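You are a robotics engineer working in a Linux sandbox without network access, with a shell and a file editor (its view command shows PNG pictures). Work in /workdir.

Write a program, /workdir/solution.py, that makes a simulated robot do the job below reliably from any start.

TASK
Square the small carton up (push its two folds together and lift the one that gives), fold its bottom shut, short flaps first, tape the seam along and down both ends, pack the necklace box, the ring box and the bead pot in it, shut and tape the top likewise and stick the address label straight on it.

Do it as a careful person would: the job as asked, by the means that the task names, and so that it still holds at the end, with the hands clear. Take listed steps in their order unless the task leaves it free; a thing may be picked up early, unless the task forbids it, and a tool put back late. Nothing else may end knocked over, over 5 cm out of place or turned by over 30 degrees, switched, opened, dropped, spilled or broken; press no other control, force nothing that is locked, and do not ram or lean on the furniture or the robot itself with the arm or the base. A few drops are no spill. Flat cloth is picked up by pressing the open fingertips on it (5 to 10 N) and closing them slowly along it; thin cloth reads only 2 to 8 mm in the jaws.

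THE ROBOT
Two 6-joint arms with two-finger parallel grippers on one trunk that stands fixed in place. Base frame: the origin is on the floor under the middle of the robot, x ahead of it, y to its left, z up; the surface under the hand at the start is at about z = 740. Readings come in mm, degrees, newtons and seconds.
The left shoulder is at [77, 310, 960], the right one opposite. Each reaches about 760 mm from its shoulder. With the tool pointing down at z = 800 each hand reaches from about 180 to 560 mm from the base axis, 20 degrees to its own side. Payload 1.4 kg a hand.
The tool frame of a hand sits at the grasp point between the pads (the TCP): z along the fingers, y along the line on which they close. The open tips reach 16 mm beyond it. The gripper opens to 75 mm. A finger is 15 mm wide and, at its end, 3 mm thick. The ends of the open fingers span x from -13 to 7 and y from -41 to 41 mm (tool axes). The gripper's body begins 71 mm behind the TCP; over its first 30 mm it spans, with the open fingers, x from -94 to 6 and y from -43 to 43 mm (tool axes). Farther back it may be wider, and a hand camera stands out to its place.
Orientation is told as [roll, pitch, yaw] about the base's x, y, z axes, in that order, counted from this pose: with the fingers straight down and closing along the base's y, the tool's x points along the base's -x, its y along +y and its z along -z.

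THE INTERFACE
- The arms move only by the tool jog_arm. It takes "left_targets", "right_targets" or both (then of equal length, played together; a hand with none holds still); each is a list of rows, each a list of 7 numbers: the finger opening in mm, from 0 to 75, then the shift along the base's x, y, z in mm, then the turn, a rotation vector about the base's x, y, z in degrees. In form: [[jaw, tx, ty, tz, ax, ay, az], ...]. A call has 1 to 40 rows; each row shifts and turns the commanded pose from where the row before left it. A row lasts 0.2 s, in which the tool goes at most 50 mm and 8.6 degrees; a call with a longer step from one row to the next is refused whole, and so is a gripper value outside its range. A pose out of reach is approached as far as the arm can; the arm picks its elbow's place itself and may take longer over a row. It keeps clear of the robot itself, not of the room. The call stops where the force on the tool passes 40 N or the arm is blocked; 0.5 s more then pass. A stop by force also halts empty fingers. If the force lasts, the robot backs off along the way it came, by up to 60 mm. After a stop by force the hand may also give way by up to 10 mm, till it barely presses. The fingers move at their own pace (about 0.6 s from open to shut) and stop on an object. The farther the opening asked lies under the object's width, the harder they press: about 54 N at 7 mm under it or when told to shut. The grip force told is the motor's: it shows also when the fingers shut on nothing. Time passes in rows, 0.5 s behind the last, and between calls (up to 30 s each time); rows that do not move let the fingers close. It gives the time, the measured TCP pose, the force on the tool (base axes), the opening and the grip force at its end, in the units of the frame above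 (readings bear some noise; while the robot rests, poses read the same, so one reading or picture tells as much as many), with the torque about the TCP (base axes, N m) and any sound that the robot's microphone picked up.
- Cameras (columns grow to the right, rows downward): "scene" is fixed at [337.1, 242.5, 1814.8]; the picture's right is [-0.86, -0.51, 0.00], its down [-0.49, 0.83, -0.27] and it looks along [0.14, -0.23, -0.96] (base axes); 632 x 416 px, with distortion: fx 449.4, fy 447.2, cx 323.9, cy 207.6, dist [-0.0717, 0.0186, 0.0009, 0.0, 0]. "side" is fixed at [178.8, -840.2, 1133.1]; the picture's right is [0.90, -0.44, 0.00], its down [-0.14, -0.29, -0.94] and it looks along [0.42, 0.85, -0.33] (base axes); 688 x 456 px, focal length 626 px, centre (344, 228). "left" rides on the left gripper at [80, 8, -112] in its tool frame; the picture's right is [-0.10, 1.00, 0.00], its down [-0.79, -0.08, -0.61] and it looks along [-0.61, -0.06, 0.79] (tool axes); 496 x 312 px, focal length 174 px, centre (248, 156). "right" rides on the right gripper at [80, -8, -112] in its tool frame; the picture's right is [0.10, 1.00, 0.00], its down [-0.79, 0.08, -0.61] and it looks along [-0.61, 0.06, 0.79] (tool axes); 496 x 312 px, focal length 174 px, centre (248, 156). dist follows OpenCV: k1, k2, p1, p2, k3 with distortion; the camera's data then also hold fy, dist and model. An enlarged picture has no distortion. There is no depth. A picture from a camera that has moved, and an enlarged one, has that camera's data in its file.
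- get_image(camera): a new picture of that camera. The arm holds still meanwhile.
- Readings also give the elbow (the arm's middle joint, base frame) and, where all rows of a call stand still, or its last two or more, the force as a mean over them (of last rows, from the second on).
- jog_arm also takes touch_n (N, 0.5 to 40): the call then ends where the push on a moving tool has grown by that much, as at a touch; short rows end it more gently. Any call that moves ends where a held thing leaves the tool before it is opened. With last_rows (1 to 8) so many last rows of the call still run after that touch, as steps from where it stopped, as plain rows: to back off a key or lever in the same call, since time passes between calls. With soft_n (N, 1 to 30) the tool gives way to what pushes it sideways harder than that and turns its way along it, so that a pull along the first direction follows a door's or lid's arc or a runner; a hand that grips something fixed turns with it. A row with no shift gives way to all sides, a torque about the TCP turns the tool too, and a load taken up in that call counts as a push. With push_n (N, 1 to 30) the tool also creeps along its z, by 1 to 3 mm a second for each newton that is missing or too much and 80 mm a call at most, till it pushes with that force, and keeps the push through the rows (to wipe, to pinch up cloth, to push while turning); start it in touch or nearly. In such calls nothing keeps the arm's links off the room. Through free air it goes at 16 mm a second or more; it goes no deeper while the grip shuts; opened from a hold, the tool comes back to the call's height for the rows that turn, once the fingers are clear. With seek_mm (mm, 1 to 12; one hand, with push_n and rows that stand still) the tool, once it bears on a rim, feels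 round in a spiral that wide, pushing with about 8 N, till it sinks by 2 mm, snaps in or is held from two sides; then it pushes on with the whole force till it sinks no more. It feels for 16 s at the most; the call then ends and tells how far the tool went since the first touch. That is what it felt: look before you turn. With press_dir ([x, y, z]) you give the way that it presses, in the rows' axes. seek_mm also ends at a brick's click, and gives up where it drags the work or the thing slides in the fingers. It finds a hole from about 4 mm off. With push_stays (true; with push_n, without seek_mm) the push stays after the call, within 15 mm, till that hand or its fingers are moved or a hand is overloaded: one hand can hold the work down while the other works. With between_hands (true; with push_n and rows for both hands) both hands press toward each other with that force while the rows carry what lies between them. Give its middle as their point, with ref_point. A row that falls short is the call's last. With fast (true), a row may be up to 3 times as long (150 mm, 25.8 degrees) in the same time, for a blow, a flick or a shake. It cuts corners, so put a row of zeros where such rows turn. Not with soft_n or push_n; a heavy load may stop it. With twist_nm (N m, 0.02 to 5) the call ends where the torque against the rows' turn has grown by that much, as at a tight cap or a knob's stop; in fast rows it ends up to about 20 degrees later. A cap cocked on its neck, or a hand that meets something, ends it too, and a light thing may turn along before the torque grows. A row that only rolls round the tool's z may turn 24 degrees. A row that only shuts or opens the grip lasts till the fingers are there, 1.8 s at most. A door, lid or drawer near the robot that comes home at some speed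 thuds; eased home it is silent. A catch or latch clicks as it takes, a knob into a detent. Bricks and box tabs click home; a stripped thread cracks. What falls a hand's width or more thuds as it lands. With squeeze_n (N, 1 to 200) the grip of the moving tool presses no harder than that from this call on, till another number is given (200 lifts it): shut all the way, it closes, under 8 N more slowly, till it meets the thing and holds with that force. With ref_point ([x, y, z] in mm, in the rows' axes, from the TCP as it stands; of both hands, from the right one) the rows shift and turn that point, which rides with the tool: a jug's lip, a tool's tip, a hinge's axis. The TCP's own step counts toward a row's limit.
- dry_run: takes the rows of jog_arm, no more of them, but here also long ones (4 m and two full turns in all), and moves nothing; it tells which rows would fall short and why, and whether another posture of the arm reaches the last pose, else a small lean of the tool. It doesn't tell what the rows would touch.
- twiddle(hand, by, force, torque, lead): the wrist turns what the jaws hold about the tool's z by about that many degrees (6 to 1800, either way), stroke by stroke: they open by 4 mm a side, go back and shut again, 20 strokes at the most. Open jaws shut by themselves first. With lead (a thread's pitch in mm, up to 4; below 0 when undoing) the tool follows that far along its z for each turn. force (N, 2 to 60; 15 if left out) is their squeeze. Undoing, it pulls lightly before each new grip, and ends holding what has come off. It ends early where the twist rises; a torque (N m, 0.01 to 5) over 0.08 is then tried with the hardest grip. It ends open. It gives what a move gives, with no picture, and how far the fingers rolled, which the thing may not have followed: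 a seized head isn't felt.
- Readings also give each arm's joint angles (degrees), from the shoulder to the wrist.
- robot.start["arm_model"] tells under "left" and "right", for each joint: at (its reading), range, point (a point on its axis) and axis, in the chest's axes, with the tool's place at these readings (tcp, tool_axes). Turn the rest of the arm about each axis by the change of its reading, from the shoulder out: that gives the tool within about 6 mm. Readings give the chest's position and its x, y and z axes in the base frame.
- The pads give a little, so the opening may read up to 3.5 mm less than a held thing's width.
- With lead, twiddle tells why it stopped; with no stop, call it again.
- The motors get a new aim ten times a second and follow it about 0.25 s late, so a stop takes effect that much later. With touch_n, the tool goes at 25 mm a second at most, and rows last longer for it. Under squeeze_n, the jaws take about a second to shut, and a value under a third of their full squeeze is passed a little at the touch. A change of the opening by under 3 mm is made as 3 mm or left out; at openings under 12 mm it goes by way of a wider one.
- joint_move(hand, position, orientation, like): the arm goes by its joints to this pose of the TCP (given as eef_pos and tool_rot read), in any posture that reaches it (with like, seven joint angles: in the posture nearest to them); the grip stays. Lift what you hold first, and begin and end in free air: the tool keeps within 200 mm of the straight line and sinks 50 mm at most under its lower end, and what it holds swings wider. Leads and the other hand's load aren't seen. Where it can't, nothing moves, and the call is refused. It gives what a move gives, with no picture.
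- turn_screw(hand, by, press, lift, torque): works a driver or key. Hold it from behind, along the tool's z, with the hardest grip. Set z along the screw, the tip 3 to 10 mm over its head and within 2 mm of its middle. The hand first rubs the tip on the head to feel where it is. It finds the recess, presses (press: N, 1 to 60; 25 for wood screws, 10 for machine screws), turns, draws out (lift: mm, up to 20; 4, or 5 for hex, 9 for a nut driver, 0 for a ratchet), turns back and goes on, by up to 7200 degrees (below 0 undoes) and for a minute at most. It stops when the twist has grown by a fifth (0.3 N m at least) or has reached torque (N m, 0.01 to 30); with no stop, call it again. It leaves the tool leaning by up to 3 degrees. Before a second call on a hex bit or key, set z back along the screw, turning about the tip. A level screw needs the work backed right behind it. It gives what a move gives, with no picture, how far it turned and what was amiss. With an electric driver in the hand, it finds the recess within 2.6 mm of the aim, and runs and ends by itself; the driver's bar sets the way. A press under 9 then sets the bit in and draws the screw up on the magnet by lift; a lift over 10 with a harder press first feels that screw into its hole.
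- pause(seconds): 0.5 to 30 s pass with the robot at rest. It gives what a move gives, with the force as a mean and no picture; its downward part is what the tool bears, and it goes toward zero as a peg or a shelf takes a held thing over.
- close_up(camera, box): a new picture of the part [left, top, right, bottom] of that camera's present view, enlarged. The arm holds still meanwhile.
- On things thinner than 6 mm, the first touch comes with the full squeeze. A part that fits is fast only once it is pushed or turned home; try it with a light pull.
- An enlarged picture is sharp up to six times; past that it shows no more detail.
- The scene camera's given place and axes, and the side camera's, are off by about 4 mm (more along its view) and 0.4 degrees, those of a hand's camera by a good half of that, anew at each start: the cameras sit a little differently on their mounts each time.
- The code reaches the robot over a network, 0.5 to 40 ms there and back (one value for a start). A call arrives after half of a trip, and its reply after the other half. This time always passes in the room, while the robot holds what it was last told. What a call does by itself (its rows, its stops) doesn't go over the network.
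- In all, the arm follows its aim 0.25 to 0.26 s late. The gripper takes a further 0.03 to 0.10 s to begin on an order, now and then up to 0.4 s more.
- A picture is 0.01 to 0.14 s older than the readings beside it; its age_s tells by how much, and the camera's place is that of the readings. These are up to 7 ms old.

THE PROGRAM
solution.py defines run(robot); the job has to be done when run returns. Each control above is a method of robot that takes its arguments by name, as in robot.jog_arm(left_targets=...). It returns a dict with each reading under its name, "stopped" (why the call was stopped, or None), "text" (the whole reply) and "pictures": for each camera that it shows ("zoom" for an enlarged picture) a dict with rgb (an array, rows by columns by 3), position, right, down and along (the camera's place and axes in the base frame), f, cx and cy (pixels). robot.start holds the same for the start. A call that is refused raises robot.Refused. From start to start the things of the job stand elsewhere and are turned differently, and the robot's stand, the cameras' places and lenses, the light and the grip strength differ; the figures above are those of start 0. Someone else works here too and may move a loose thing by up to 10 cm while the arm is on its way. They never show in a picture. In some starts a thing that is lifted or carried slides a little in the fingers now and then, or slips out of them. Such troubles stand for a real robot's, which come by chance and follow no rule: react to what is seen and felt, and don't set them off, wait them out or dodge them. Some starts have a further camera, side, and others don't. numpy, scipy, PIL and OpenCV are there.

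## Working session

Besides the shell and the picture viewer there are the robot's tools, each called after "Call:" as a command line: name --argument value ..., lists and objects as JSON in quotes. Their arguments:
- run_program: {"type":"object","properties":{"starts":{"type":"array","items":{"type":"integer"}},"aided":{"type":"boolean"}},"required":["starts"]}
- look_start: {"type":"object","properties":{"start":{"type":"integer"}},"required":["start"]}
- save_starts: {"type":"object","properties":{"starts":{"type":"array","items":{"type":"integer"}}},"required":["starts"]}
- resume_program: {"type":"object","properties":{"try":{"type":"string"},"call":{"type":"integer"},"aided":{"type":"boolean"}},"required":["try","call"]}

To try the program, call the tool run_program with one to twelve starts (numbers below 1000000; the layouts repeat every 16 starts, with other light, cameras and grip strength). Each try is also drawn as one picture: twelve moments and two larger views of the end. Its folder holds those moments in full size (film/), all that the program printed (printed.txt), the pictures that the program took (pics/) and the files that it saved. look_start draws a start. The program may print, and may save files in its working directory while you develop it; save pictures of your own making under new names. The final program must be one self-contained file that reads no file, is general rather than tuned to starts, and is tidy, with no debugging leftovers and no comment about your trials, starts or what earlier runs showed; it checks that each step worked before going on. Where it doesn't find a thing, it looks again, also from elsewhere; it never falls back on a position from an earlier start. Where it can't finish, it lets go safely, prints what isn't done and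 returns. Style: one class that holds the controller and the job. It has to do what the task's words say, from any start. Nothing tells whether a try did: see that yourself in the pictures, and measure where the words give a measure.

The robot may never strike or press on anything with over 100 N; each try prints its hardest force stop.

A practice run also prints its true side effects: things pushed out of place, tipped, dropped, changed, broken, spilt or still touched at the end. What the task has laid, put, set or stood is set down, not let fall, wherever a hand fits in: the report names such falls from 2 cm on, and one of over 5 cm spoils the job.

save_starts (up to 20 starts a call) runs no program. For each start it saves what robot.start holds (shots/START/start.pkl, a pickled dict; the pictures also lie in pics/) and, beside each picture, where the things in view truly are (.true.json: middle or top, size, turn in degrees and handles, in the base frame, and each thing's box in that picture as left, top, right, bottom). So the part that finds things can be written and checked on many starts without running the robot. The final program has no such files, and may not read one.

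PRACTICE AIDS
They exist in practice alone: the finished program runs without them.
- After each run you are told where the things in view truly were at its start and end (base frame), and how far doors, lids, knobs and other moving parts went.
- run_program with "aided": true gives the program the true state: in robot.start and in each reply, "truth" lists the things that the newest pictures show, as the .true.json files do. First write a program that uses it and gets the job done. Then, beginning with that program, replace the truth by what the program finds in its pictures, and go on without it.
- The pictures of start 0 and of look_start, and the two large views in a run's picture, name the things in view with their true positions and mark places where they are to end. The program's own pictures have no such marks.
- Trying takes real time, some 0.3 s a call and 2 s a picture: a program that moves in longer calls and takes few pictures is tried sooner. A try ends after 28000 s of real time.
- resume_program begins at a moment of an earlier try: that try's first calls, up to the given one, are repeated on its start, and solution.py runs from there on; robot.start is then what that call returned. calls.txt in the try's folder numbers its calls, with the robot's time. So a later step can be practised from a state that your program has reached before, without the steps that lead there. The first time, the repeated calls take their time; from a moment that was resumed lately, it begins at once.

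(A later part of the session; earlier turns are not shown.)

```bash
cd /workdir; cat src/20_look.py src/30_goods.py
```

```text
    # ---------------------------------------------------------------- looking

    def view(self, camera, picture):
        """Make a view of a picture: the camera's true place, colours against the table top's, the robot masked."""
        colour = np.log(cv2.GaussianBlur(picture["rgb"].astype(np.float32), (0, 0), 0.7) + 6)
        view = View(np.array(picture["position"]), np.column_stack([picture[key] for key in ("right", "down", "along")]),
                    picture["f"], vec(picture["cx"], picture["cy"]),
                    colour[..., 0] - colour[..., 1], colour[..., 1] - colour[..., 2], colour[..., 1], None)
        if camera in SIDE:
            view = self.mounted(camera, view, self.reading(camera), self.skew[camera])
        parts = []
        for hand in SIDE:
            p, R = self.pose(hand)
            own = hand_parts(self.width(hand))[:3 if hand == camera else 5]
            parts += [p + (part[:, None] + grid(*[(-5, 5)] * 3) * (1 if hand == camera else 2)).reshape(-1, 3) @ R.T for part in own]
            if hand != camera:
                parts += [point + grid(*[(-50, 50)] * 3) for point in spine(hand, joints_for(hand, p, R))]
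        free = silhouette(view, [part for part in parts if ((part - view.p) @ view.R)[:, 2].min() > 5]) == 0
        top = silhouette(view, [grid((x, x + 50), (y, y + 50), (TABLE,)) for x in range(350, 700, 50) for y in range(-650, 400, 50)
                                if (vec(x, y, TABLE) - view.p) @ view.R[:, 2] > 80]) > 0
        top &= free & (np.abs(view.red) < 0.2) & (np.abs(view.yellow - 0.05) < 0.25) & (view.light > np.log(70))
        if top.mean() > 0.08 or camera not in self.tints:
            self.tints[camera] = [np.median(channel[top if top.any() else free]) for channel in view[4:7]]
        return View(*view[:4], *(channel - tint for channel, tint in zip(view[4:7], self.tints[camera])), free)

    @staticmethod
    def mounted(hand, view, reading, skew):
        """A hand camera's view, moved from its reported place to its true one."""
        p, R = chain(hand, joints_for(hand, *reading) + skew[:6])[2:]
        change = R @ reading[1].T
        return view._replace(p=p + skew[6:9] + R @ skew[9:] + change @ (view.p - reading[0]), R=change @ view.R)

    def look(self, camera):
        return self.view(camera, self.call("get_image", camera=camera)["pictures"][camera])

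    def overview(self, point=None, size=None):
        """An undistorted picture by the scene camera: of all that it sees, or of a stretch around a point."""
        whole = self.scene["rgb"].shape[1::-1]
        box = vec(0, 0, *whole)
        if point is not None:
            local = (point - self.scene["position"]) @ np.column_stack([self.scene[key] for key in ("right", "down", "along")])
            middle = local[:2] / local[2] * self.scene["f"] + (self.scene["cx"], self.scene["cy"])
            half = np.minimum(vec(whole[0] / whole[1], 1) * self.scene["f"] * size / 2 / local[2], box[2:] / 2)
            middle = np.clip(middle, half, whole - half)
            box = np.concatenate([middle - half, middle + half])
        return self.view("scene", self.call("close_up", camera="scene", box=[int(v) for v in box])["pictures"]["zoom"])

    def viewpoints(self, hand, point, distances, heights=(50, 62, 74, 86)):
        """Ways from which the hand's camera sees a point above the fingers, with their joint angles."""
        found = []
        for distance, height, bearing, roll in product(distances, heights, range(0, 360, 20), range(0, 360, 30)):
            towards = level(bearing) * cos(height) - Z * sin(height)
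            R = axes(towards, level(roll) + Z * 0.01) @ turn(Y, 10)
            way = touch(point - towards * distance, R, 75, at=LENS)
            q = self.joints(hand, way)
            if (q > RANGE[:, 0] + 10).all() and (q < RANGE[:, 1] - 10).all() and q[2] > BEND + 25:
                found.append((way, q))
        return found

    def look_at(self, hand, point, distance, wish=lambda way: 0.0, **options):
        """Take a picture of a point with a hand, from the nearest good place."""
        here = self.joints(hand, self.way[hand])
        choices = self.viewpoints(hand, point, (distance, distance * 1.2), **options)
        for way, _ in sorted(choices, key=lambda choice: wish(choice[0]) + 0.3 * norm(choice[1] - here)):
            if self.fits(hand, way):
                self.travel(hand, way)
                return self.look(hand)
        raise Trouble(f"the {hand} hand finds no place to look from")

    def know(self, name, pose):
        """Keep a thing's pose and a block around it; None takes it off the table."""
        self.poses.pop(name, None)
        self.things.pop(name, None)
        if pose is not None:
            parts = KINDS[name].shape(pose)
            parts = parts + placed([GUN_HEAD], *pose) if name == "tape gun" else [np.vstack(parts)]
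            self.poses[name], self.things[name] = vec(*pose), [around(part, pose[2]) for part in parts]

    def sight(self, view, name, but=()):
        """A view with the mask of a thing's colour, and where neither the robot nor another thing interferes."""
        others = [(part[:, None] + grid(*[(-4, 4)] * 3)).reshape(-1, 3)
                  for other, pose in self.poses.items() if other not in (name, *but) for part in KINDS[other].shape(pose)]
        if "tape gun" in self.poses and name != "tape gun":
            others += placed([GUN_HEAD], *self.poses["tape gun"])
        known = view.free & (silhouette(view, [part for part in others if ((part - view.p) @ view.R[:, 2]).min() > 5]) == 0)
        if name in ("bead pot", "ring box", "feeder", "carton"):
            known &= silhouette(view, self.patches(view, limit=700 if name == "carton" else 1000)) > 0
        return view, KINDS[name].colour(view), known

    def patches(self, view, near=None, within=None, limit=1000):
        """Squares that cover the table top, or its part near a point, in front of a camera."""
        middles = grid(np.arange(200, limit, 20), np.arange(-900, 800, 20), (TABLE,))
        middles = middles[(middles - view.p) @ view.R[:, 2] > 40]
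        if near is not None:
            middles = middles[norm(middles[:, :2] - near[:2]) < within]
        return [middle + grid((-10, 10), (-10, 10), (0,)) for middle in middles if self.inland(middle) > 10]

    def inland(self, point):
        """How far a point lies inside the table top's outline."""
        return cv2.pointPolygonTest(self.top, (float(point[0]), float(point[1])), True)

    def find_table(self, view):
        sheet = np.stack(np.meshgrid(np.arange(0, 1300, 4.0), np.arange(-1100, 1000, 4.0), TABLE), axis=-1)[:, :, 0]
        plain = (np.hypot(view.red, view.yellow) < 0.075) & (np.abs(view.light) < 0.45) & view.free
        plain = cv2.morphologyEx((sample(view, plain, sheet) > 0.5).astype(np.uint8), cv2.MORPH_OPEN, np.ones((5, 5)))
        _, regions, stats, _ = cv2.connectedComponentsWithStats(plain)
        if len(stats) < 2:
            raise Trouble("the table isn't seen")
        self.top = cv2.convexHull(sheet[regions == 1 + stats[1:, cv2.CC_STAT_AREA].argmax()][:, :2].astype(np.float32))

    def locate(self, name, views, guess, within=0, spread=(12, 12, 6), turns=None, but=()):
        """A thing's pose in some views, looked for within a distance of a guess; and how badly it matches."""
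        kind = KINDS[name]
        sights = [self.sight(view, name, but) for view in views]
        if within:
            turns = kind.period / 2 if turns is None else turns
            region = self.patches(views[0], vec(*guess), within)
            guess = search(sights[0], kind.shape, guess, guess[2] + np.arange(-turns, turns + 1, 7.5), region)
        pose, _, misfit = fit(sights, kind.shape, guess, spread)
        return pose, misfit

    def hunt(self, name, guess, spread=(12, 12, 6)):
        """Find a thing anywhere on the table: with the scene camera, or else with the hands' cameras."""
        self.know(name, None)
        pose, misfit = self.locate(name, [self.overview()], guess, 1500, spread)
        places = sorted(product((400, 580), range(-560, 400, 180)), key=lambda place: norm(place - vec(*guess[:2])))
        while misfit > 0.4 and places:
            place = vec(*places.pop(0), TABLE)
            hand = "left" if place[1] > -100 else "right"
            self.park(OTHER[hand])
            pose, misfit = self.locate(name, [self.look_at(hand, place, 300)], [*place[:2], *guess[2:]], 200, spread)
        if misfit > 0.4:
            raise Trouble(f"the {name} isn't found")
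        self.know(name, pose)
        return pose

    def survey(self):
        """Find the table and all things on it, and learn where the hands truly are."""
        self.things["unknown"] = [Block(vec(520, 0, TABLE), np.eye(3), vec(280, 900, 75))]
        self.park(*sorted(SIDE, key=lambda hand: -SIDE[hand] * self.way[hand].p[1]))
        view = self.overview()
        self.find_table(view)
        missing = []
        for name in ("tape gun", "flat carton", "feeder", *GOODS):
            pose, misfit = self.locate(name, [view], (500, -100, 0), 1500)
            if misfit < 0.4:
                self.know(name, pose)
            else:
                missing.append(name)
        if "flat carton" in missing:
            missing.remove("flat carton")
            self.hunt("flat carton", (500, -100, 0))
        self.measure_flat()
        if not missing:
            del self.things["unknown"]
        for hand in SIDE:
            self.calibrate(hand)
        for name in missing:
            self.hunt(name, (500, -100, 0))
        self.things.pop("unknown", None)

    def measure_flat(self):
        """Measure the flat carton; the slots between its upper flaps tell which end is which."""
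        x, y, yaw = self.poses["flat carton"]
        view = self.overview(vec(x, y, TABLE) + 70 * level(yaw), 520)
        pose, misfit = self.locate("flat carton", [view], (x, y, yaw), 130, turns=30)
        if misfit > 0.15:
            pose = self.hunt("flat carton", (x, y, yaw))
            view = self.overview(vec(*pose[:2], TABLE) + 70 * level(pose[2]), 520)
        ends = [pose, vec(*pose[:2] + 140 * level(pose[2])[:2], pose[2] + 180)]
        slots = grid(np.arange(33, 48), (-105, -90, -75, 75, 90, 105), (12,))
        dark = [sample(view, view.light, placed([slots], *end)[0].reshape(-1, 6, 3)).min(axis=0).mean() for end in ends]
        pose = self.locate("flat carton", [view], ends[int(np.argmin(dark))])[0]
        self.know("flat carton", (*pose[:2], nearest(pose[2], -80)))

    def calibrate(self, hand):
        """Learn how the arm differs from its readings, from pictures of the flat carton in many postures."""
        for _ in range(3):
            pose = self.poses["flat carton"]
            choices = self.viewpoints(hand, vec(*pose[:2], TABLE) + 70 * level(pose[2]), (290, 350, 410), (38, 50, 62, 74, 86))
            choices = [choice for choice in choices if self.fits(hand, choice[0])]
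            chosen, shots = [], []
            for _ in range(min(7, len(choices))):
                chosen.append(max(choices, key=lambda choice: min(
                    [norm((choice[1] - q) * vec(0.5, 1, 1, 1, 1.5, 0.6)) for _, q in chosen] or [-abs(choice[1][5])])))
            for way, _ in sorted(chosen, key=lambda choice: choice[1][5]):
                self.travel(hand, way)
                shots.append((self.look(hand), self.reading(hand)))
            self.park(hand)
            self.measure_flat()
            skew, agreeing = self.skew_from(hand, shots)
            if agreeing >= 4 and norm(self.poses["flat carton"] - pose) < 3:
                self.skew[hand] = skew
                self.way[hand] = Way(*self.place(hand, joints_for(hand, *self.asked[hand])), 75, NONE, NONE)
                return
        raise Trouble(f"the {hand} arm can't be calibrated")

    def skew_from(self, hand, shots):
        """The skew that explains pictures of the flat carton, and how many of them agree with it."""
        parts = KINDS["flat carton"].shape(self.poses["flat carton"])

        def misses(skew):
            out = [skew / SKEW_SPREAD]
            for (view, reading), seen, weight in matches:
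                true = self.mounted(hand, view, reading, skew)
                out.append(0.3 * weight @ np.concatenate([true.p - seen.p, turn_vector(true.R @ seen.R.T)]))
            return np.concatenate(out)

        skew = np.zeros(12)
        for blurs, spread, limit in (((10, 7, 4, 2), 1.0, 0.1), ((7, 4, 2), 0.6, 0.06), ((4, 2, 1, 1), 0.6, 0.03)):
            matches = []
            for shot in shots:
                view = self.mounted(hand, *shot, skew)
                change, information, misfit = fit([self.sight(view, "flat carton")], lambda _: parts, np.zeros(6),
                                                  vec(12, 12, 12, 3, 3, 3) * spread, blurs, nudged)
                if misfit < limit:
                    matches.append((shot, nudged(view, change), np.linalg.cholesky(information).T))
            skew = least_squares(misses, skew, loss="cauchy", f_scale=1.5).x
        return skew, int((norm(misses(skew)[12:].reshape(-1, 6)) < 4).sum())

    # ---------------------------------------------------------------- handling the goods

    def grips(self, hand, name, pose, depth, tilts=range(-40, 41, 8), offsets=(0,)):
        """The ways to grip one of the goods, the best first, each with how much room it leaves."""
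        size = GOODS[name]
        others = self.others(name)
        found = []
        for yaw, tilt, offset in product(pose[2] + np.arange(0, 360, KINDS[name].period), tilts, offsets):
            way = touch(vec(*pose[:2], TABLE + size[2] - depth) - level(yaw) * offset, grasp_axes(level(yaw), tilt), size[1] + 20)
            ways = [way._replace(p=way.p + Z * height) for height in (0, 30, 70)]
            free = min(self.ease(hand, ways, others), min(self.hand_points(hand, *way[:3])[:, 2]) - TABLE + 2)
            found.append((min(free, 6) + 0.2 * min(self.ease(hand, ways), 20) - 0.03 * abs(tilt) - 0.08 * abs(offset), free, way))
        return [grip[1:] for grip in sorted(found, key=lambda grip: -grip[0])]

    def pick(self, hand, name, plan):
        """Grip one of the goods where it is seen and lift it a little; plan(pose) gives the grip and what is to follow."""
        size = GOODS[name]
        for _ in range(6):
            before = self.poses[name]
            way = plan(before)[0]
            self.travel(hand, way._replace(p=way.p + Z * 70, jaw=75))
            pose, misfit = self.locate(name, [self.look(hand)], before, 130)
            if misfit > 0.35:
                self.park(hand)
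                self.hunt(name, before)
                continue
            pose[2] = before[2] if name == "bead pot" else nearest(pose[2], before[2], KINDS[name].period)
            self.know(name, pose)
            way, sequel = plan(pose)
            if norm(way.p + Z * 70 - self.way[hand].p) > 15 or norm(turn_vector(way.R @ self.way[hand].R.T)) > 20:
                continue
            self.go(hand, way._replace(p=way.p + Z * 50))
            self.go(hand, way._replace(p=way.p + self.settle(hand, way._replace(p=way.p + Z * 30))), speed=80, rest=1)
            self.go(hand, self.shifted(hand, jaw=0), rest=5, squeeze_n=15)
            if abs(self.width(hand) - size[1] + 1) < 4:
                p, R = self.pose(hand)
                self.held[hand] = (corners(self.things[name][0]) - p) @ R
                self.know(name, None)
                self.go(hand, self.shifted(hand, Z * 12), speed=60)
                return sequel
            self.let_go(hand, 75)
            self.go(hand, self.shifted(hand, Z * 70))
        raise Trouble(f"the {name} can't be gripped")

    def shift(self, name, spots):
        """Carry one of the goods to the first spot, of those that spots(pose) gives, that suits."""
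        size = GOODS[name]
        others = self.others(name)

        def plan(hand, pose, needs=(5, 1)):
            grips = self.grips(hand, name, pose, min(22, size[2] - 7), offsets=(0, 30, -30) if size[0] > 100 else (0,))
            for need, (free, grip) in product(needs, grips[:6]):
                for goal in spots(pose) if free >= need else ():
                    T = turn(Z, goal[2] - pose[2])
                    way = Way(vec(*goal[:2], 0) + T @ (grip.p - vec(*pose[:2], 0)), T @ grip.R, size[1] + 16, NONE, NONE)
                    if self.ease(hand, [way, way._replace(p=way.p + Z * 70)], others) > need:
                        return grip, (way._replace(jaw=0), goal)
            raise Trouble(f"there is no way to move the {name}")

        hand = max(SIDE, key=lambda hand: min(self.grips(hand, name, self.poses[name], 19)[0][0], 6 if hand == "left" else 5))
        self.park(OTHER[hand])
        way, goal = self.pick(hand, name, lambda pose: plan(hand, pose))
        self.poses[name] = goal
        self.travel(hand, way._replace(p=way.p + Z * 14), upright=True)
        self.go(hand, way._replace(p=way.p + self.settle(hand, way._replace(p=way.p + Z * 8)), force=-Z), speed=30, rest=1)
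        self.let_go(hand, size[1] + 16)
        self.know(name, goal)
        self.go(hand, self.shifted(hand, Z * 70))

    def let_go(self, hand, jaw):
        self.go(hand, self.shifted(hand, jaw=jaw), rest=3, squeeze_n=200)
        self.held[hand] = np.zeros((0, 3))

    def vacant(self, name, pose, margin):
        """Whether a thing would stand well on the table and apart from all other things."""
        block = around(np.vstack(KINDS[name].shape(pose)), pose[2])
        points = block.p + grid(np.linspace(-1, 1, 7), (-1, 0, 1), (-1,)) * block.half @ block.R.T + Z * 4
        return (min(map(self.inland, points)) > 12
                and self.gap(points, self.others(name)) > margin)

    def clear_away(self, zone):
        """Put those of the goods aside that stand within 25 mm of some points on the table."""
        def in_zone(name, pose):
            return outside(zone, around(np.vstack(KINDS[name].shape(pose)), pose[2])) < 25

        for _ in range(6):
            names = [name for name in GOODS if in_zone(name, self.poses[name])]
            if not names:
                return
            name = max(names, key=lambda name: self.grips("left", name, self.poses[name], 19)[0][0])

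            def spots(pose):
                goals = list(grid(range(300, 560, 20), range(100, 460, 20), pose[2] + vec(0, -45, 45)))
                goals.sort(key=lambda goal: norm((goal - pose) * vec(1, 1, 0.3)) + 0.5 * norm(goal[:2] - (330, 120)))
                return (goal for goal in goals if not in_zone(name, goal) and self.vacant(name, goal, 32))

            self.shift(name, spots)
        raise Trouble("the goods can't be put aside")
```

```bash
cd /workdir; cat src/40_square.py src/50_carton.py
```

```text
    # ---------------------------------------------------------------- squaring the carton up

    @staticmethod
    def flat_points(pose):
        return placed([grid(np.linspace(-102, 242, 13), np.linspace(-122, 122, 9), (8,))], *pose)[0]

    @staticmethod
    def folds(pose, swing, slope=35.5):
        """The ways of squaring up: fingertips at the near fold, one at the far fold, and that fold between two of them.

        The tips slope so that, with one corner on the table, another one meets the fold between its two walls."""
        seam, Q = level(pose[2]), turn(Z, pose[2] + 90)
        R = Q @ turn(Z, -swing) @ turn(X, slope) @ DOWN @ turn(Z, -58)
        nib, heel, upper = vec(-8, -37.5, 16), vec(7, -40.5, 16), vec(7, 37.5, 16)
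        near, aside = vec(*pose[:2], TABLE) - seam * 106 - Q[:, 0] * 16, Q[:, 0] * (Q[:, 0] @ R @ (nib - upper) - 20)

        def stop(along=0.0, down=0.0, up=0.0, lean=35):
            return touch(near + Z * (up + 3.5), Q @ turn(X, -lean) @ DOWN, 0, seam * along - Z * down, vec(0, -3, 16))

        def edge(force=0.0, down=0.0, up=0.0, back=0.0):
            span = aside + seam * np.sqrt(341 ** 2 - up ** 2) + Z * (up + R[2] @ (nib - heel))
            return touch(near + span + seam * back, R, 75, -unit(span) * force - Z * down, nib)

        def notch(angle, along=0.0, down=0.0, off=NONE):
            span = aside + seam * (204 + 140 * cos(angle) + 12 * max(0, -cos(angle) / sin(angle)))
            way = touch(near + span + off + Z * (7 + 140 * sin(angle) - R[2] @ (upper - nib)), R, 75, -unit(span) * along, nib)
            return way._replace(force=way.force - Z * down, torque=way.torque + touch(NONE, R, 75, -Z * down, upper).torque)

        return stop, edge, notch

    def swing_for(self, pose, need):
        """How far the right hand has to swing round the far fold to square a carton up there; 0 if it can't."""
        for swing in range(16, 49, 8):
            stop, edge, notch = self.folds(pose, swing)
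            if (self.ease("left", [stop(), stop(lean=48), stop(up=60)], FIXED) > need and
                    self.ease("right", [edge(back=18), edge(up=50, back=18), notch(65), notch(135)], FIXED) > need):
                return swing
        return 0

    def work_place(self):
        """Poses through which the flat carton can slide to a place where both hands can square it up."""
        start = self.poses["flat carton"]
        goals = sorted(grid(range(430, 501, 10), range(-210, -69, 10), range(-92, -67, 4)),
                       key=lambda goal: norm((goal - (456, -140, -84)) * vec(1, 0.6, 2)))
        first = self.gap(self.flat_points(start), FIXED)
        for need, goal in [(3.5, start)] * bool((np.abs(start - (460, -140, -81)) <= (35, 70, 13)).all()) + list(product((7, 4), goals)):
            if self.gap(self.flat_points(goal), FIXED) < 2 * need or not self.swing_for(goal, need):
                continue
            for detour in sorted(grid((-50, 0, 50), (-50, 0, 50), (0,)), key=norm):
                path = [start + (goal - start) * s + detour * sin(180 * s) for s in np.linspace(0, 1, 13)]
                if all(self.gap(self.flat_points(pose), FIXED) > min(first - 1, 8) for pose in path):
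                    return path
        raise Trouble("there is no room to square the carton up")

    def drag(self, path):
        """Slide the flat carton through some poses, with the fingertips of both hands pressed on it."""
        half = path[len(path) // 2]
        towards = turn(Z, -half[2]) @ unit(vec(60, 300, 0) - vec(*half[:2], 0) - 70 * level(half[2]))
        lines, tools = {}, {}
        for hand, side in SIDE.items():
            spot = vec(70, 0, 0) + side * 100 * towards
            lines[hand] = [placed([spot + Z * np.interp(spot[0], (-100, 40), (6, 11))], *pose)[0] for pose in path]
            facing = unit(vec(60, 300 * side, 0) - lines[hand][0] * vec(1, 1, 0))
            tools[hand] = self.reaching(hand, [*lines[hand], lines[hand][0] + Z * 60, lines[hand][-1] + Z * 60], grasp_axes(facing, -8))

        def ways(k, up=0.0, press=0.0, pull=0.0):
            return [touch(line[k] + Z * up, tools[hand], 0, unit(line[max(k, 1)] - line[max(k, 1) - 1] + Z * 1e-3) * pull - Z * press)
                    for hand, line in lines.items()]

        self.approach(*ways(0, 60))
        self.move(*ways(0, 12), speed=100)
        self.move(*ways(0, 0, 6), speed=30, rest=1)
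        self.move(*zip(*[ways(k, 0, 6, 1.6) for k in range(len(path))]), speed=70, rest=1)
        self.move(*zip(ways(-1, 0, 4), ways(-1, 4), ways(-1, 60)), speed=100)
        self.know("flat carton", path[-1])

    def make_room(self):
        """Put the goods out of the way and slide the flat carton to the place of work."""
        for _ in range(6):
            path = self.work_place()
            goal = path[-1]
            zone = [self.flat_points(pose) for pose in path[::2]] + placed([grid((-190, -150, -110), range(-80, 81, 20), (8,))], *goal)
            zone += [disc(*TAPING[:2], radius, (TABLE + 8,)) for radius in (60, 100, 140, 175)]
            self.clear_away(np.vstack(zone))
            self.park("left")
            self.measure_flat()
            if norm(self.poses["flat carton"] - path[0]) > 8:
                continue
            if norm(goal - path[0]) < 4:
                return
            strokes = int(abs(goal[2] - path[0][2]) / 45) + 1
            self.drag(path[:int(np.ceil(12 / strokes)) + 1])
            self.park("left", "right")
            self.measure_flat()
        raise Trouble("the flat carton can't be slid into place")

    def open_up(self, force=21):
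        """Push the carton's two folds together, lift the one that gives, and bend the walls so far over that they stay square."""
        pose = self.poses["flat carton"]
        seam = level(pose[2])
        stop, edge, notch = self.folds(pose, self.swing_for(pose, 5) or self.swing_for(pose, 1))

        def span():
            return norm(self.tip("left") - self.tip("right", vec(-8, -37.5, 16)))

        self.approach(stop(up=60), edge(up=50, back=18))
        self.move(stop(up=8), edge(up=8, back=18), speed=100, rest=1)
        self.move(stop(0, 6), edge(0, 2.5, back=18), speed=25)
        self.move([stop(3, 6), stop(7, 6), stop(7, 6)], [edge(7, 2), edge(10), edge(10, up=25)], speed=35, rest=1)
        flat = span()
        self.know("carton", (*pose[:2] + 4 * seam[:2], pose[2], 90, 9, 0, 0, 0, 0, 0)); self.trace('lift', [flat])
        self.move(stop(0.8 * force, 6), edge(force, up=28), speed=60, rest=2); self.trace('peak', [span()])
        self.move([stop(11, 6), stop(7, 6)], [edge(15, up=52), notch(45, 8, 1)], speed=80, rest=1); self.trace(45, [span()])
        if not 10 < flat - span() < 45:
            raise Trouble("the fold didn't give")
        self.know("flat carton", None)
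        self.move([stop(4, 6, lean=lean) for lean in (38, 44, 48)], [notch(*step) for step in ((65, 5, 3), (88, 3.5, 5), (105, 2, 7))], speed=80); self.trace(105, [span()])
        self.go("left", [stop(lean=48), stop(lean=48)._replace(p=stop(lean=48).p - stop(lean=42).R[:, 2] * 200)])
        self.go("right", [notch(120, 0.5, 7), notch(135, 0, 7)], speed=80, rest=2); self.trace(135)
        self.go("right", [notch(120, 0, 2), notch(105, 0, 1), notch(90), notch(78, off=Z * 4), notch(78, off=Z * 60 + seam * 25)], speed=70); self.trace('free')
    # ---------------------------------------------------------------- handling the opened carton

    def frame(self):
        """The point on the table under the carton's middle, the seam's direction, and the direction across it."""
        x, y, yaw = self.poses["carton"][:3]
        return vec(x, y, TABLE), level(yaw), level(yaw + 90)

    def expect(self, **changes):
        """Note what a step should have changed on the carton."""
        names = ("x", "y", "yaw", "tilt", "skewed", "left", "right", "near", "far", "lower")
        self.know("carton", [changes.get(name, value) for name, value in zip(names, self.poses["carton"])])

    def measure(self, skew=3.0, flaps=4.0):
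        """Measure the carton with the scene camera, the hands out of its way."""
        self.park(*sorted(SIDE, key=lambda hand: -self.way[hand].p[2]))
        guess = self.poses["carton"]
        view = self.overview(vec(*guess[:2], TABLE + 100), 620)
        pose, misfit = self.locate("carton", [view], guess, 140, (12, 12, 5, 0, skew, *[flaps] * 4, 0), turns=30)
        self.know("carton", pose)
        return misfit

    def tip_up(self, goal, lower):
        """Pinch the near upper flap of the carton that lies on its side, and stand the carton on its far end."""
        x, y, yaw, _, skewed = self.poses["carton"][:5]
        start, end = vec(x, y, TABLE + 73), vec(*goal[:2], TABLE + 52 + 70 * cos(lower))

        def pinch(slant, angle=0.0, jaw=0.0, back=0.0, up=0.0):
            share = angle / 90
            seam = level(yaw + (goal[2] - yaw) * share)
            across, T = np.cross(Z, seam), turn(-seam, angle)
            middle = vec(*(start + (end - start) * share)[:2], TABLE + up + (start[2] - TABLE) * cos(angle) + (end[2] - TABLE) * sin(angle))
            point = middle + T @ (-across * (102 + back) + Z * (72 + 0.1 * back) - seam * 20)
            return touch(point, turn(-seam, angle + slant * (1 - share)) @ axes(cos(60) * across + sin(60) * seam, across), jaw, at=vec(0, 0, 12))

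        slant = max(range(15, 37, 3), key=lambda slant: min(self.ease("left", [pinch(slant), pinch(slant, back=50)]), 7))
        pinch = partial(pinch, slant)
        self.travel("left", pinch(0, 50, 50))
        self.go("left", pinch(0, 50), speed=100, rest=1)
        self.go("left", pinch(0), rest=4)
        if self.width("left") < 1:
            raise Trouble("the flap wasn't caught")
        self.go("left", [pinch(angle, up=np.interp(angle, (0, 20, 90), (10, 25, 20))) for angle in range(0, 91, 15)], speed=120)
        self.go("left", pinch(90)._replace(force=-2 * Z), speed=30, rest=2)
        self.expect(x=goal[0], y=goal[1], yaw=goal[2], tilt=0, skewed=-skewed, left=0, right=0, near=0, far=0, lower=lower)
        self.go("left", pinch(90, 50), rest=2)
        self.go("left", pinch(90, 50, 70))

    def rim(self):
        """The middle of the carton's upper face, once that is shut."""
        return self.frame()[0] + Z * (106.5 + 69 * cos(self.poses["carton"][-1]))

    def fold_short(self):
        """Fold both short flaps in, so far that they stay there."""
        middle, seam, across = self.rim() - Z * 7, *self.frame()[1:]

        def ways(angle, force=0.0, up=0.0):
            for side, lean, tilt in ((1, 30, 20), (-1, 3, 32)):
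                R = axes(turn(seam, tilt) @ (-Z * cos(lean) + side * seam * sin(lean)), -across)
                along, onto = side * seam * sin(angle) + Z * cos(angle), side * seam * cos(angle) - Z * sin(angle)
                point = middle - side * (seam * 101.7 + across * 14) + along * (58 if force else 55) - onto * 3 + Z * up
                yield touch(point, R, 36, onto * force, at=vec(0, -18 * np.sign(side * R[:, 1] @ seam), 16))

        self.approach(*ways(-15, up=60))
        self.move(*ways(-15), speed=100, rest=1)
        steps = ((0, 1), (10, 3.5), (20, 5.5), (30, 6), (45, 6), (60, 6), (75, 6), (90, 6), (105, 5), (118, 5), (128, 6))
        self.move(*zip(*[ways(*step) for step in steps]), speed=40, rest=1)
        self.move(*zip(*[ways(angle) for angle in (120, 100, 80, 60, 40)], ways(30, up=50)), speed=80)
        self.expect(left=72, right=72, skewed=0)

    def fold_long(self):
        """Pinch each long flap and fold it over the short ones, which the right hand holds down at first."""
        middle, seam, across = self.rim(), *self.frame()[1:]

        def hold(up, aside=12):
            return touch(middle - across * aside + Z * up, axes(turn(seam, 33) @ -Z, -across), 75)

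        def pinch(side, angle, jaw=0.0, down=0.0, twist=0.0, back=0.0):
            T, forward = turn(seam, side * angle), -Z * cos(72) + seam * sin(72)
            point = middle - Z * 3.5 + side * across * 70 - seam * 82 + T @ (Z * 54 + side * across * 2 - forward * back)
            way = touch(point, T @ axes(forward, -Z), jaw, -Z * down, at=vec(0, 0, 12))
            return way._replace(torque=way.torque + side * seam * twist)

        self.approach(pinch(1, 0, 45, back=60), hold(110))
        self.move(pinch(1, 0, 45), hold(-10), speed=100, rest=1)
        for side in (1, -1):
            self.go("left", pinch(side, 0), rest=3)
            if self.width("left") < 1:
                raise Trouble("the flap wasn't caught")
            self.go("left", [pinch(side, angle, 0, 7, twist) for angle, twist in ((0, 0), (15, 0.3), (30, 0.15), (45, 0))], speed=60, spin=30)
            if side == 1:
                self.go("right", hold(110, 30))
                self.park("right")
            self.go("left", [pinch(side, angle, 0, 5) for angle in (60, 84)], speed=60, spin=30, rest=2)
            self.go("left", [pinch(side, 60, 0, 3), pinch(side, 42)])
            self.go("left", pinch(side, 42, 34), rest=1)
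            self.go("left", pinch(side, 42, 34, back=45))
            if side == 1:
                self.go("left", [pinch(-1, 0, 45, back=45), pinch(-1, 0, 45)], speed=120, rest=1)
        self.expect(left=85, right=85, near=36, far=36)

    def chuck(self, path):
        """Ways for two fingertips to press on the carton's ends, where a line through it meets them.

        The path gives that line's middle and yaw; the result is a function of those, a gap to the ends and a force."""
        def ways(hand, R, point, yaw, gap=0.0, force=0.0):
            inward, R = level(yaw) * SIDE[hand], turn(Z, yaw) @ R
            return touch(point - inward * (103.5 + gap), R, 0, inward * force, max(TIPS, key=lambda at: inward @ R @ at))

        tools, body = {}, np.vstack(hand_parts(0))
        for hand, side in SIDE.items():
            def merit(R):
                poses = [ways(hand, R, point, yaw, 26) for point, yaw in path[::2]]
                gap = min(outside(self.hand_points(hand, *way[:3]), ROOM[0]) for way in poses)
                return min(self.ease(hand, poses, self.others("carton")), gap - 8, 9) + 3 * side * R[0, 2] + R[2, 0]

            options = [axes(level(90 - 90 * side + swing) * cos(pitch) - Z * sin(pitch), Z) @ turn(Z, roll)
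                       for swing, pitch, roll in product(range(-60, 61, 12), (15, 25, 35, 50), range(0, 360, 30))]
            options = [R for R in options if (side * (body[body[:, 2] < -10] - TIP) @ R[0]).max() < -12]
            tools[hand] = max(options, key=merit)
        return lambda *where: [ways(hand, R, *where) for hand, R in tools.items()]

    def carry(self, path, force):
        """Press on both ends of the carton and take it along a path, as given to chuck."""
        ways = self.chuck(path)
        (first, yaw), (last, end) = path[0], path[-1]
        self.approach(*ways(first, yaw, 26))
        self.move(*ways(first, yaw, 8), speed=80)
        self.move(*ways(first, yaw, 0, force), speed=30, rest=1)
        self.move(*zip(*[ways(point, yaw, 0, force) for point, yaw in path]), speed=50, rest=1)
        self.move(*zip(ways(last, end), ways(last, end, 26)), speed=70)

    def slide(self, goal):
        """Slide the standing carton to a place."""
        start = self.poses["carton"][:3]
        height = self.rim()[2] - 55
        self.carry([(vec(*pose[:2], height + 1), pose[2]) for pose in np.linspace(start, goal, 5)], 5)
        self.expect(x=goal[0], y=goal[1], yaw=goal[2])
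```

```bash
cd /workdir; cat src/60_tape.py src/90_dev.py; cat tools/tapeik5.py; cat dev/e40.py
```

```text
    # ---------------------------------------------------------------- the tape gun
    # Its frame lies in the roller: x forward, y along the roller, z up as it is used. A grip is the tool's pose in it.

    @staticmethod
    def gun_frame(pose, up=0.0):
        """The frame of the gun that lies on its side."""
        Q = turn(Z, pose[2])
        return vec(*pose[:2], TABLE + 29 + up) + Q @ vec(142, -52, 0), np.column_stack([Q[:, 0], -Z, Q[:, 1]])

    @staticmethod
    def gun_grip(slant, side):
        """A grip across the handle, with the camera on the roll's side (1) or away from it (-1)."""
        return vec(-192, 9, 30), axes(vec(sin(slant), cos(slant), 0), side * X)

    @staticmethod
    def gun_way(grip, roller, G, push=NONE, weight=4.7, jaw=0.0):
        """The way that brings the gun's frame to a pose, bears its weight and pushes with the roller."""
        p = roller + G @ grip[0]
        torque = np.cross(roller - p, push) + np.cross(roller + G @ vec(-130, 0, 45) - p, weight * Z)
        return Way(p, G @ grip[1], jaw, push + weight * Z, torque / 1000)

    def gun_ease(self, grip, *poses):
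        return self.ease("right", [self.gun_way(grip, *self.gun_frame(pose, up), jaw=55) for pose in poses for up in (0, 70)],
                         self.others("tape gun"))

    def lift_gun(self, plan):
        """Grip the gun where it is seen and lift it; plan(pose) gives the grip."""
        for _ in range(5):
            before = self.poses["tape gun"]
            self.travel("right", self.gun_way(plan(before), *self.gun_frame(before, 80), weight=0, jaw=75))
            pose, misfit = self.locate("tape gun", [self.look("right")], before, 130, turns=30)
            if misfit > 0.3:
                self.park("right")
                self.hunt("tape gun", before)
                continue
            self.know("tape gun", pose)
            if norm(pose - before) > 15:
                continue
            way = self.gun_way(plan(pose), *self.gun_frame(pose), weight=0, jaw=55)
            self.go("right", way._replace(p=way.p + self.settle("right", way._replace(p=way.p + Z * 35))), speed=80, rest=1)
            self.go("right", self.shifted("right", jaw=0), rest=4)
            if abs(self.width("right") - 22) < 4:
                (roller, G), (p, R) = self.gun_frame(pose), self.pose("right")
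                self.grip = (p - roller) @ G, G.T @ R
                self.held["right"] = (np.vstack([corners(block) for block in self.things["tape gun"]]) - p) @ R
                self.know("tape gun", None)
                self.go("right", self.gun_way(self.grip, *self.gun_frame(pose, 30)), speed=60)
                return pose
            self.let_go("right", 55)
            self.go("right", self.shifted("right", Z * 80))
        raise Trouble("the tape gun can't be gripped")

    def lay_gun(self, pose):
        self.travel("right", self.gun_way(self.grip, *self.gun_frame(pose, 30)))
        self.go("right", self.gun_way(self.grip, *self.gun_frame(pose, 10)), speed=60)
        self.go("right", self.gun_way(self.grip, *self.gun_frame(pose), weight=1), speed=25, rest=1)
        self.let_go("right", 55)
        self.know("tape gun", pose)
        self.go("right", self.shifted("right", Z * 80))

    def turn_gun(self, goal):
        """Lay the gun down in another pose; goal(pose) gives it."""
        self.lay_gun(goal(self.lift_gun(lambda pose: max(
            (self.gun_grip(slant, -1) for slant in range(10, 41, 5)), key=lambda grip: min(self.gun_ease(grip, pose, goal(pose)), 7)))))

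    def take_gun(self):
        """Take the gun up as it is held for taping; if the wrist can't turn that far, turn the gun first."""
        grip = self.gun_grip(15, 1)

        def handy(pose):
            self.gun_home = pose if self.gun_home is None else self.gun_home
            changes = sorted(grid((0, -25, -50), (0, 25, -25), range(-60, 61, 5)), key=norm)
            goals = [vec(*(pose[:2] + 50 * (level(pose[2] + change[2]) - level(pose[2]))[:2] + change[:2]), pose[2] + change[2]) for change in changes]
            return max(goals, key=lambda goal: min(self.gun_ease(grip, goal), 9))

        if self.gun_ease(grip, self.poses["tape gun"]) < 3:
            self.turn_gun(handy)
        return self.lift_gun(lambda _: grip)

    def tape_seam(self):
        """Lay the tape up the right end, along the seam and down the left end, while the left hand holds the carton."""
        middle, seam, across = self.rim(), *self.frame()[1:]

        def gun(along, up, pitch, push=0.0, down=0.0):
            G = np.column_stack([seam * cos(pitch) - Z * sin(pitch), across, seam * sin(pitch) + Z * cos(pitch)])
            return self.gun_way(self.grip, middle + seam * along + Z * up, G, seam * push - Z * down)

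        def roller():
            p, R = self.pose("right")
            return (p - R @ self.grip[1].T @ self.grip[0] - middle) @ np.column_stack([seam, across, Z])

        def hold(up, jaw, down=0.0, brace=0.0):
            return touch(middle + seam * 10 + Z * up, axes(seam * sin(37) - Z * cos(37), -seam), jaw, seam * brace - Z * down)

        def beside(up, down=0.0, brace=0.0):
            R = turn(seam, -42) @ turn(across, -37) @ turn(Z, 12) @ axes(-Z, -seam)
            return touch(middle - seam * 30 + across * 52 + Z * up, R, 0, seam * brace - Z * down)

        note = lambda tag, cam=False: self.note_tape(tag, roller(), cam)
        self.approach(hold(70, 75), gun(155, -55, 88)); note('near', 1)
        self.go("left", [hold(40, 75), hold(20, 75, 6), hold(12, 50, 8), hold(0, 40, 15)], speed=50, rest=2)
        self.go("right", gun(122, -55, 88), speed=60, rest=1); note('6')
        self.go("right", gun(115.5, -55, 88), speed=25, rest=1); note('0')
        self.move(hold(0, 40, 15, 2), gun(115.5, -55, 88, -5), speed=60, rest=1); note('press', 1)
        self.go("right", gun(115.5, -15, 88, -5, -2), speed=40, rest=1); note('up')
        for up, push in ((-8, 4), (-2, 3), *((up, 2.5) for up in range(4, 29, 4))):
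            self.move(hold(0, 40, 15, 0.4 * push), gun(115.5, up, 88, -push, -2), speed=40, rest=1); note(up)
            if roller()[0] < 105:
                break
        self.move(hold(0, 40, 15, 1), [gun(98, 12, 88, -2, 7), gun(62, 12, 88, -2, 8)], speed=40, rest=1); note('top', 1)
        self.go("left", [hold(0, 40), hold(30, 40), beside(30)], speed=100)
        self.go("left", [beside(5), beside(0, 14)], speed=40, rest=1); note('beside', 1)
        self.go("right", [gun(0, 12, 70, -2, 9), gun(-55, 12, 50, -2, 9), gun(-70, 12, 36, -1.5, 7)], speed=40, rest=1); note('mid', 1)
        for along in range(-78, -140, -5):
            self.go("right", gun(along, 12, 36, -1.5, 6 if roller()[0] > -92 else 4.5), speed=40, rest=1); note(along)
            if roller()[2] < 4:
                break
        self.go("right", gun(-115.5, -16, 36, 1.5, 1.5), speed=40, rest=1); note('in')
        self.move(beside(0, 14, -2.5), gun(-115.5, -18, 36, 6.5, 1.5), speed=40, rest=1); note('push')
        self.go("right", gun(-115.5, -55, 36, 6.5, 1.5), speed=40, rest=1); note('down', 1)
        self.go("right", [gun(-115.5, -55, pitch, 5, 1.5) for pitch in (45, 55)], speed=40, rest=1); note('cut')
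        self.move(beside(0, 14), [gun(-115.5, -55, 55), gun(-145, -55, 55)], speed=40, rest=1); note('off', 1)
        self.go("left", [beside(0), beside(40)], speed=100)
        self.expect(left=90, right=90, near=90, far=90)
        self.park("left")



# ======================================================================== development only
import os, pickle, json
np.set_printoptions(precision=1, suppress=True, linewidth=170)
_log = open('log.txt', 'w')
def log(*a): print(*a, file=_log, flush=True)
class _P(pickle.Pickler):
    def persistent_id(self, o):
        if isinstance(o, type) and globals().get(o.__name__) is o and o.__module__ == Packer.__module__: return o.__name__
class _U(pickle.Unpickler):
    def persistent_load(self, n): return globals()[n]
VERBOSE = [False]
class Dev(Packer):
    def __init__(self, robot):
        self.n = 0; self.truth = {}; self.cams = dict(robot.start.get('pictures') or {})
        if 'scene' not in self.cams: robot.start['pictures']={'scene':None}
        super().__init__(robot); self.note(robot.start); self.shots=[]
    def note(self, r):
        for t in r.get('truth') or []: self.truth[t['name']] = dict(t, n=self.n)
    def call(self, name, **kw):
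        self.n += 1; r = super().call(name, **kw); self.note(r)
        if name == 'get_image': self.cams[kw['camera']] = r['pictures'][kw['camera']]
        if name == 'jog_arm':
            for l in r['text'].split('\n'):
                if l and not l.startswith(('time_s', 'left_', 'right_', 'chest', 'truth', 'stops so far')) and 'joints allow' not in l: log(f'   !#{self.n}', l[:230])
        return r
    def move(self, left=None, right=None, **kw):
        for h, ws in (('left', left), ('right', right)):
            for w in ([] if ws is None else [ws] if isinstance(ws, Way) else ws):
                q = self.joints(h, w); sl = leeway(h, q)
                if sl < 1.5: log(f'   IK#{self.n+1}', h, w.p, q, round(sl, 1))
        try: return super().move(left, right, **kw)
        finally:
            if VERBOSE[0]: self.show(hands=[h for h, w in (('left', left), ('right', right)) if w is not None])
    def show(self, tag='', hands=SIDE):
        for h in hands:
            p, R = self.pose(h); w = self.way[h]
            log(f"#{self.n} {tag} {h[0]} tip={self.tip(h)} err={p+R@TIP-w.p-w.R@TIP} dr={np.linalg.norm(turn_vector(R@w.R.T)):.1f} F={-np.array(self.read[h+'_ft_force'])} want={w.force} w={self.read[h+'_width']} q={joints_for(h,*self.reading(h)).round()}")
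    def pic(self, cam): return self.call('get_image', camera=cam)['pictures'][cam]
    def peek(self, cam, P, size):
        if cam not in self.cams: self.pic(cam)
        c = self.cams[cam]; d = P - c['position']; z = d @ c['along']; u = c['cx'] + c['f'] * (d @ c['right']) / z; v = c['cy'] + c['f'] * (d @ c['down']) / z
        k = c['f'] * size / 2 / z; H, W = c['rgb'].shape[:2]
        return self.call('close_up', camera=cam, box=[int(max(0, u - k * W / H)), int(max(0, v - k)), int(min(W, u + k * W / H)), int(min(H, v + k))])['pictures']['zoom']
    def ang(self):
        T = self.truth; g = lambda n: T.get('small carton ' + n, {}).get('now'); c = T.get('small carton', {})
        return f"c={c.get('centre')} yaw={c.get('yaw')} tilt={c.get('tilt')} wall={g('left wall')} bot(lrfb)={[g(x+' bottom flap') for x in ('left','right','front','back')]} top={[g(x+' top flap') for x in ('left','right','front','back')]}"
    def save(self, name, **kw):
        _P(open(f'/workdir/ck/{name}.pkl', 'wb')).dump(({k: v for k, v in self.__dict__.items() if k not in ('robot', 'last')}, kw)); log('CHECKPOINT', name, os.path.basename(os.getcwd()), self.n)
    def restore(self, name):
        d, kw = _U(open(f'/workdir/ck/{name}.pkl', 'rb')).load(); self.__dict__.update(d); return kw
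    def true_frame(self):
        """centre of the wall ring, seam direction (left wall to right wall), direction to the top flaps"""
        T = {k[13:]: np.array(t['centre']) for k, t in self.truth.items() if k.startswith('small carton') and 'centre' in t and t['n'] == self.n}
        P = {k[13:]: np.array(t['pivot']) for k, t in self.truth.items() if k.endswith('flap') and t['n'] == self.n}
        M = {'': (0, 0, -71.7), 'back wall': (0, 0, 71.7), 'left wall': (-101.7, 0, 0), 'right wall': (101.7, 0, 0)}
        a = [M[k] for k in M if k in T]; b = [T[k] for k in M if k in T]
        for k, p in P.items():
            s, e, _ = k.split(); m = M['' if s == 'front' else s + ' wall']; a.append((m[0], (47 if s in ('left', 'right') else 50.5) * (1 if e == 'top' else -1), m[2])); b.append(p)
        a, b = np.array(a, float), np.array(b, float); R = Rotation.align_vectors(b - b.mean(0), a - a.mean(0))[0].as_matrix()
        return b.mean(0) - R @ a.mean(0), R[:, 0], R[:, 1]
    def wall(self, P):
        self.peek('side' if 'side' in self.cams else 'scene', P, 350); return self.truth['small carton left wall']['now']
    def at_wall(self, o, ex, z=-40):
        P = o - ex * 104 + Z * z; R = axes(-Z * cos(20) + ex * sin(20), -ex)
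        self.move(self.swing('left', touch(P - ex * 40 + Z * 40, R, 75))); self.pic('left'); self.peek('left', P, 160)
    def raw(self, P, size, cam='scene'):
        return self.peek(cam, P, size)
    def off(self):
        """scene frame less true frame, from the flat carton"""
        t = self.truth.get('small carton'); p = self.poses['flat carton']
        self.offset = (vec(*t['centre'][:2], 0), p - vec(*t['centre'][:2], t['yaw']))
    def true(self, name):
        t = self.truth[name]; o, d = self.offset
        return o + turn(Z, d[2]) @ (vec(*t['centre']) - o) + vec(*d[:2], 0), t.get('yaw', 0) + d[2]
    def overview(self, *a):
        v = super().overview(*a); self.last = v; return v
    def look(self, cam):
        v = super().look(cam); self.last = v; return v
    def trace(self, tag, *a):
        self.peek('side' if 'side' in self.cams else 'scene', self.frame()[0] + Z * 100, 450)
        log(tag, self.ang().split(' bot')[0], [(round(norm(self.asked[h][0]-self.reading(h)[0])), round(norm(vec(*self.read[h+'_ft_force'])))) for h in SIDE], *[np.array(x) for x in a])
    def note_tape(self, tag, r, cam):
        F = -vec(*self.read['right_ft_force']) - 4.7 * Z; _, ex, f = self.frame(); a = ''
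        if cam: self.peek('side' if 'side' in self.cams else 'scene', self.rim() + ex * r[0] * .6, 330); a = self.ang(); a = a[:a.index(' tilt')] + a[a.index(' bot'):] ; a = a[:a.index(' top')] if self.poses['carton'][-1] < 45 else a
        log(f'#{self.n}', tag, r, 'F', vec(F @ ex, F @ f, F[2]), a)
    def tpose(self):
        """the carton's true pose in the scene frame: centre, yaw, direction to its top flaps"""
        p, ex, up = self.true_frame(); o, d = self.offset; T = turn(Z, d[2])
        return o + T @ (p - o) + vec(*d[:2], 0), nearest(heading(T @ ex), -60, 180), T @ up
    def check(self, tag, keep=True):
        try: t = self.tpose()
        except Exception as e: t = (NONE, 0, NONE)
        a = self.ang(); log(f'#{self.n} {tag} seen', self.poses['carton'], '| true', t[0], round(t[1], 1), t[2], a[a.index('wall='):])
        if keep:
            v = self.last; pickle.dump((tuple(v._replace(red=v.red.astype(np.float16), yellow=v.yellow.astype(np.float16), light=v.light.astype(np.float16))), dict(self.poses), t, dict(self.truth), self.top), open(f'v{self.n:03d}_{tag}.pkl', 'wb'))
    def measure(self, *a, **k):
        m = super().measure(*a, **k); self.check(f'm{int(m*100):02d}'); return m
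def start_no(): return os.getcwd().split('start')[-1]
def run(robot):
    import traceback
    c = Dev(robot)
    try: main(c, start_no())
    except Exception as e: log(*[f'{f.name}:{f.lineno}' for f in traceback.extract_tb(e.__traceback__)], repr(e)[:300]); print('FAILED', repr(e)[:150])
exec(open('/workdir/tools/fake.py').read())
from scipy.optimize import minimize
import sys
c=Fake(14); feeders=[Fake(n) for n in (11,14)]; FB=[k.things['feeder'][0] for k in feeders]+[around(placed([grid((-45,45),(-30,30),(0,75))],*vec(*k.label)+(0,0,90))[0],k.label[2]+90) for k in feeders]
HP=np.vstack(hand_parts(22))
GUN=[((-30,0,15),(43,29,30)),((-101,0,56),(52,26,52)),((-228,0,30),(66,14,14))]
HANDLE=np.array([(x,0,30) for x in range(-293,-160,16)],float)
def full(h,w):
    q=c.joints(h,w); P,H,p,_=chain(h,q); qc=q+np.degrees((np.cross(H,p-P)@w.force/1000+H@w.torque)/STIFF)
    return min(leeway(h,q),leeway(h,qc)),norm(chain(h,qc)[2]-p),spine(h,q),spine(h,qc)
def margins(v,z):
    x,y,yaw,tilt,al,t2,lean,spin,slant,E=v; middle=vec(x,y,z); seam=level(yaw); across=level(yaw+90); grip=c.gun_grip(slant,1)
    def gun(along, up, pitch, push=0.0, down=0.0):
        G = np.column_stack([seam * cos(pitch) - Z * sin(pitch), across, seam * sin(pitch) + Z * cos(pitch)]); r=middle + seam * along + Z * up
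        return c.gun_way(grip, r, G, seam * push - Z * down),r,G
    GP=[gun(*k) for k in ((150,-55,88),(115,-55,88,-5),(115,5,88,-3),(55,12,88,-2,8),(0,12,70,-2,9),(-55,12,50,-2,9),(-108,12,E,-1.5,6),(-115,-16,E,6),(-115,-55,E,6),(-115,-55,55,5),(-145,-55,55))]
    RF=[full('right',k[0]) for k in GP]; m={'R':min(k[0] for k in RF)/8}
    def clear(w,ks):
        pts=w.p+np.vstack(hand_parts(w.jaw))@w.R.T
        return min(outside(pts,Block(r+G@vec(*p),G,vec(*h))) for _,r,G in ks for p,h in GUN)
    gap=lambda a,b:norm(a[:,None]-b).min()
    W=[touch(middle+seam*10+Z*h,axes(seam*sin(tilt)-Z*cos(tilt),-seam),40,seam*H-Z*V) for h,V,H in ((70,0,0),(0,15,2))]; F=[full('left',w) for w in W]
    m['Hs']=min(k[0] for k in F)/8; m['Hlag']=(135-F[1][1])/20; m['Hgap']=(min(gap(F[1][3],k[3]) for k in RF[:4])-148)/20; m['Hcl']=clear(W[1],GP[:4])/10
    R=turn(seam,-lean)@turn(across,-t2)@turn(Z,spin)@axes(-Z,-seam); w=touch(middle+seam*al+across*52,R,0,-Z*14-seam*2.5); s,lag,S,SC=full('left',w)
    m['Ss']=min(s,full('left',touch(middle+seam*al+across*52+Z*30,R))[0])/8; m['Slag']=(135-lag)/20; m['Scl']=clear(w,GP[3:])/14
    m['Sgap']=(min(min(gap(SC,k[3]),gap(S,k[2])) for k in RF[3:])-148)/20
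    m['Sarm']=(min(min(gap(S[:-5],r+HANDLE@G.T),gap(S[:-5],k.p+HP@k.R.T)) for k,r,G in GP[3:])-70)/22
    pts=np.vstack(placed([grid(np.linspace(-104,104,9),(-74,74),(40,))],x,y,yaw)); m['feed']=min(outside(pts,b) for b in FB)/16
    return m
if __name__=='__main__':
  z=int(sys.argv[1]); sc=np.array([20,20,5,5,20,8,8,20,10.,4])
  def cost(u):
    v=u*sc; m=np.array(list(margins(v,z).values())); return np.log(np.exp(-4*m).sum())/4+max(0,abs(v[4])-45)*.05+max(0,v[6]-46)*.1+max(0,abs(v[9]-36)-float(sys.argv[2]))*.2
  v0=vec(440,-100,-48,37,-30,37,42,12,15,36); print({k:round(float(v),2) for k,v in margins(vec(440,-100,-51,37,-30,37,42,12,15,36),z).items()})
  for _ in range(2): v0=minimize(cost,v0/sc,method='Nelder-Mead',options=dict(maxfev=700,initial_simplex=v0/sc+np.vstack([np.zeros(10),np.eye(10)]))).x*sc
  print(z,v0,{k:round(float(v),2) for k,v in margins(v0,z).items()})
def main(c,n):
    c.restore('long'+n); c.gun_home=None
    c.slide(TAPING); c.measure(2,10); c.save('placed'+n)
    v=c.overview(vec(*c.poses['tape gun'][:2],769),330); pickle.dump(tuple(v),open('gun_scene.pkl','wb')); log('gun',c.poses['tape gun'],c.true('red tape gun'),c.truth['red tape gun'])
    p=c.take_gun(); log('grip',c.grip[0],turn_vector(c.grip[1]@c.gun_grip(15,1)[1].T),c.width('right'),p,c.gun_home)
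    v=c.look('right'); pickle.dump((tuple(v),c.pose('right'),c.grip),open('gun_hand.pkl','wb')); log(c.true('red tape gun'),c.truth['red tape gun'])
    c.save('gun'+n,p=p)
    c.tape_seam(); c.lay_gun(p); c.measure(2,10); c.save('taped'+n)
```

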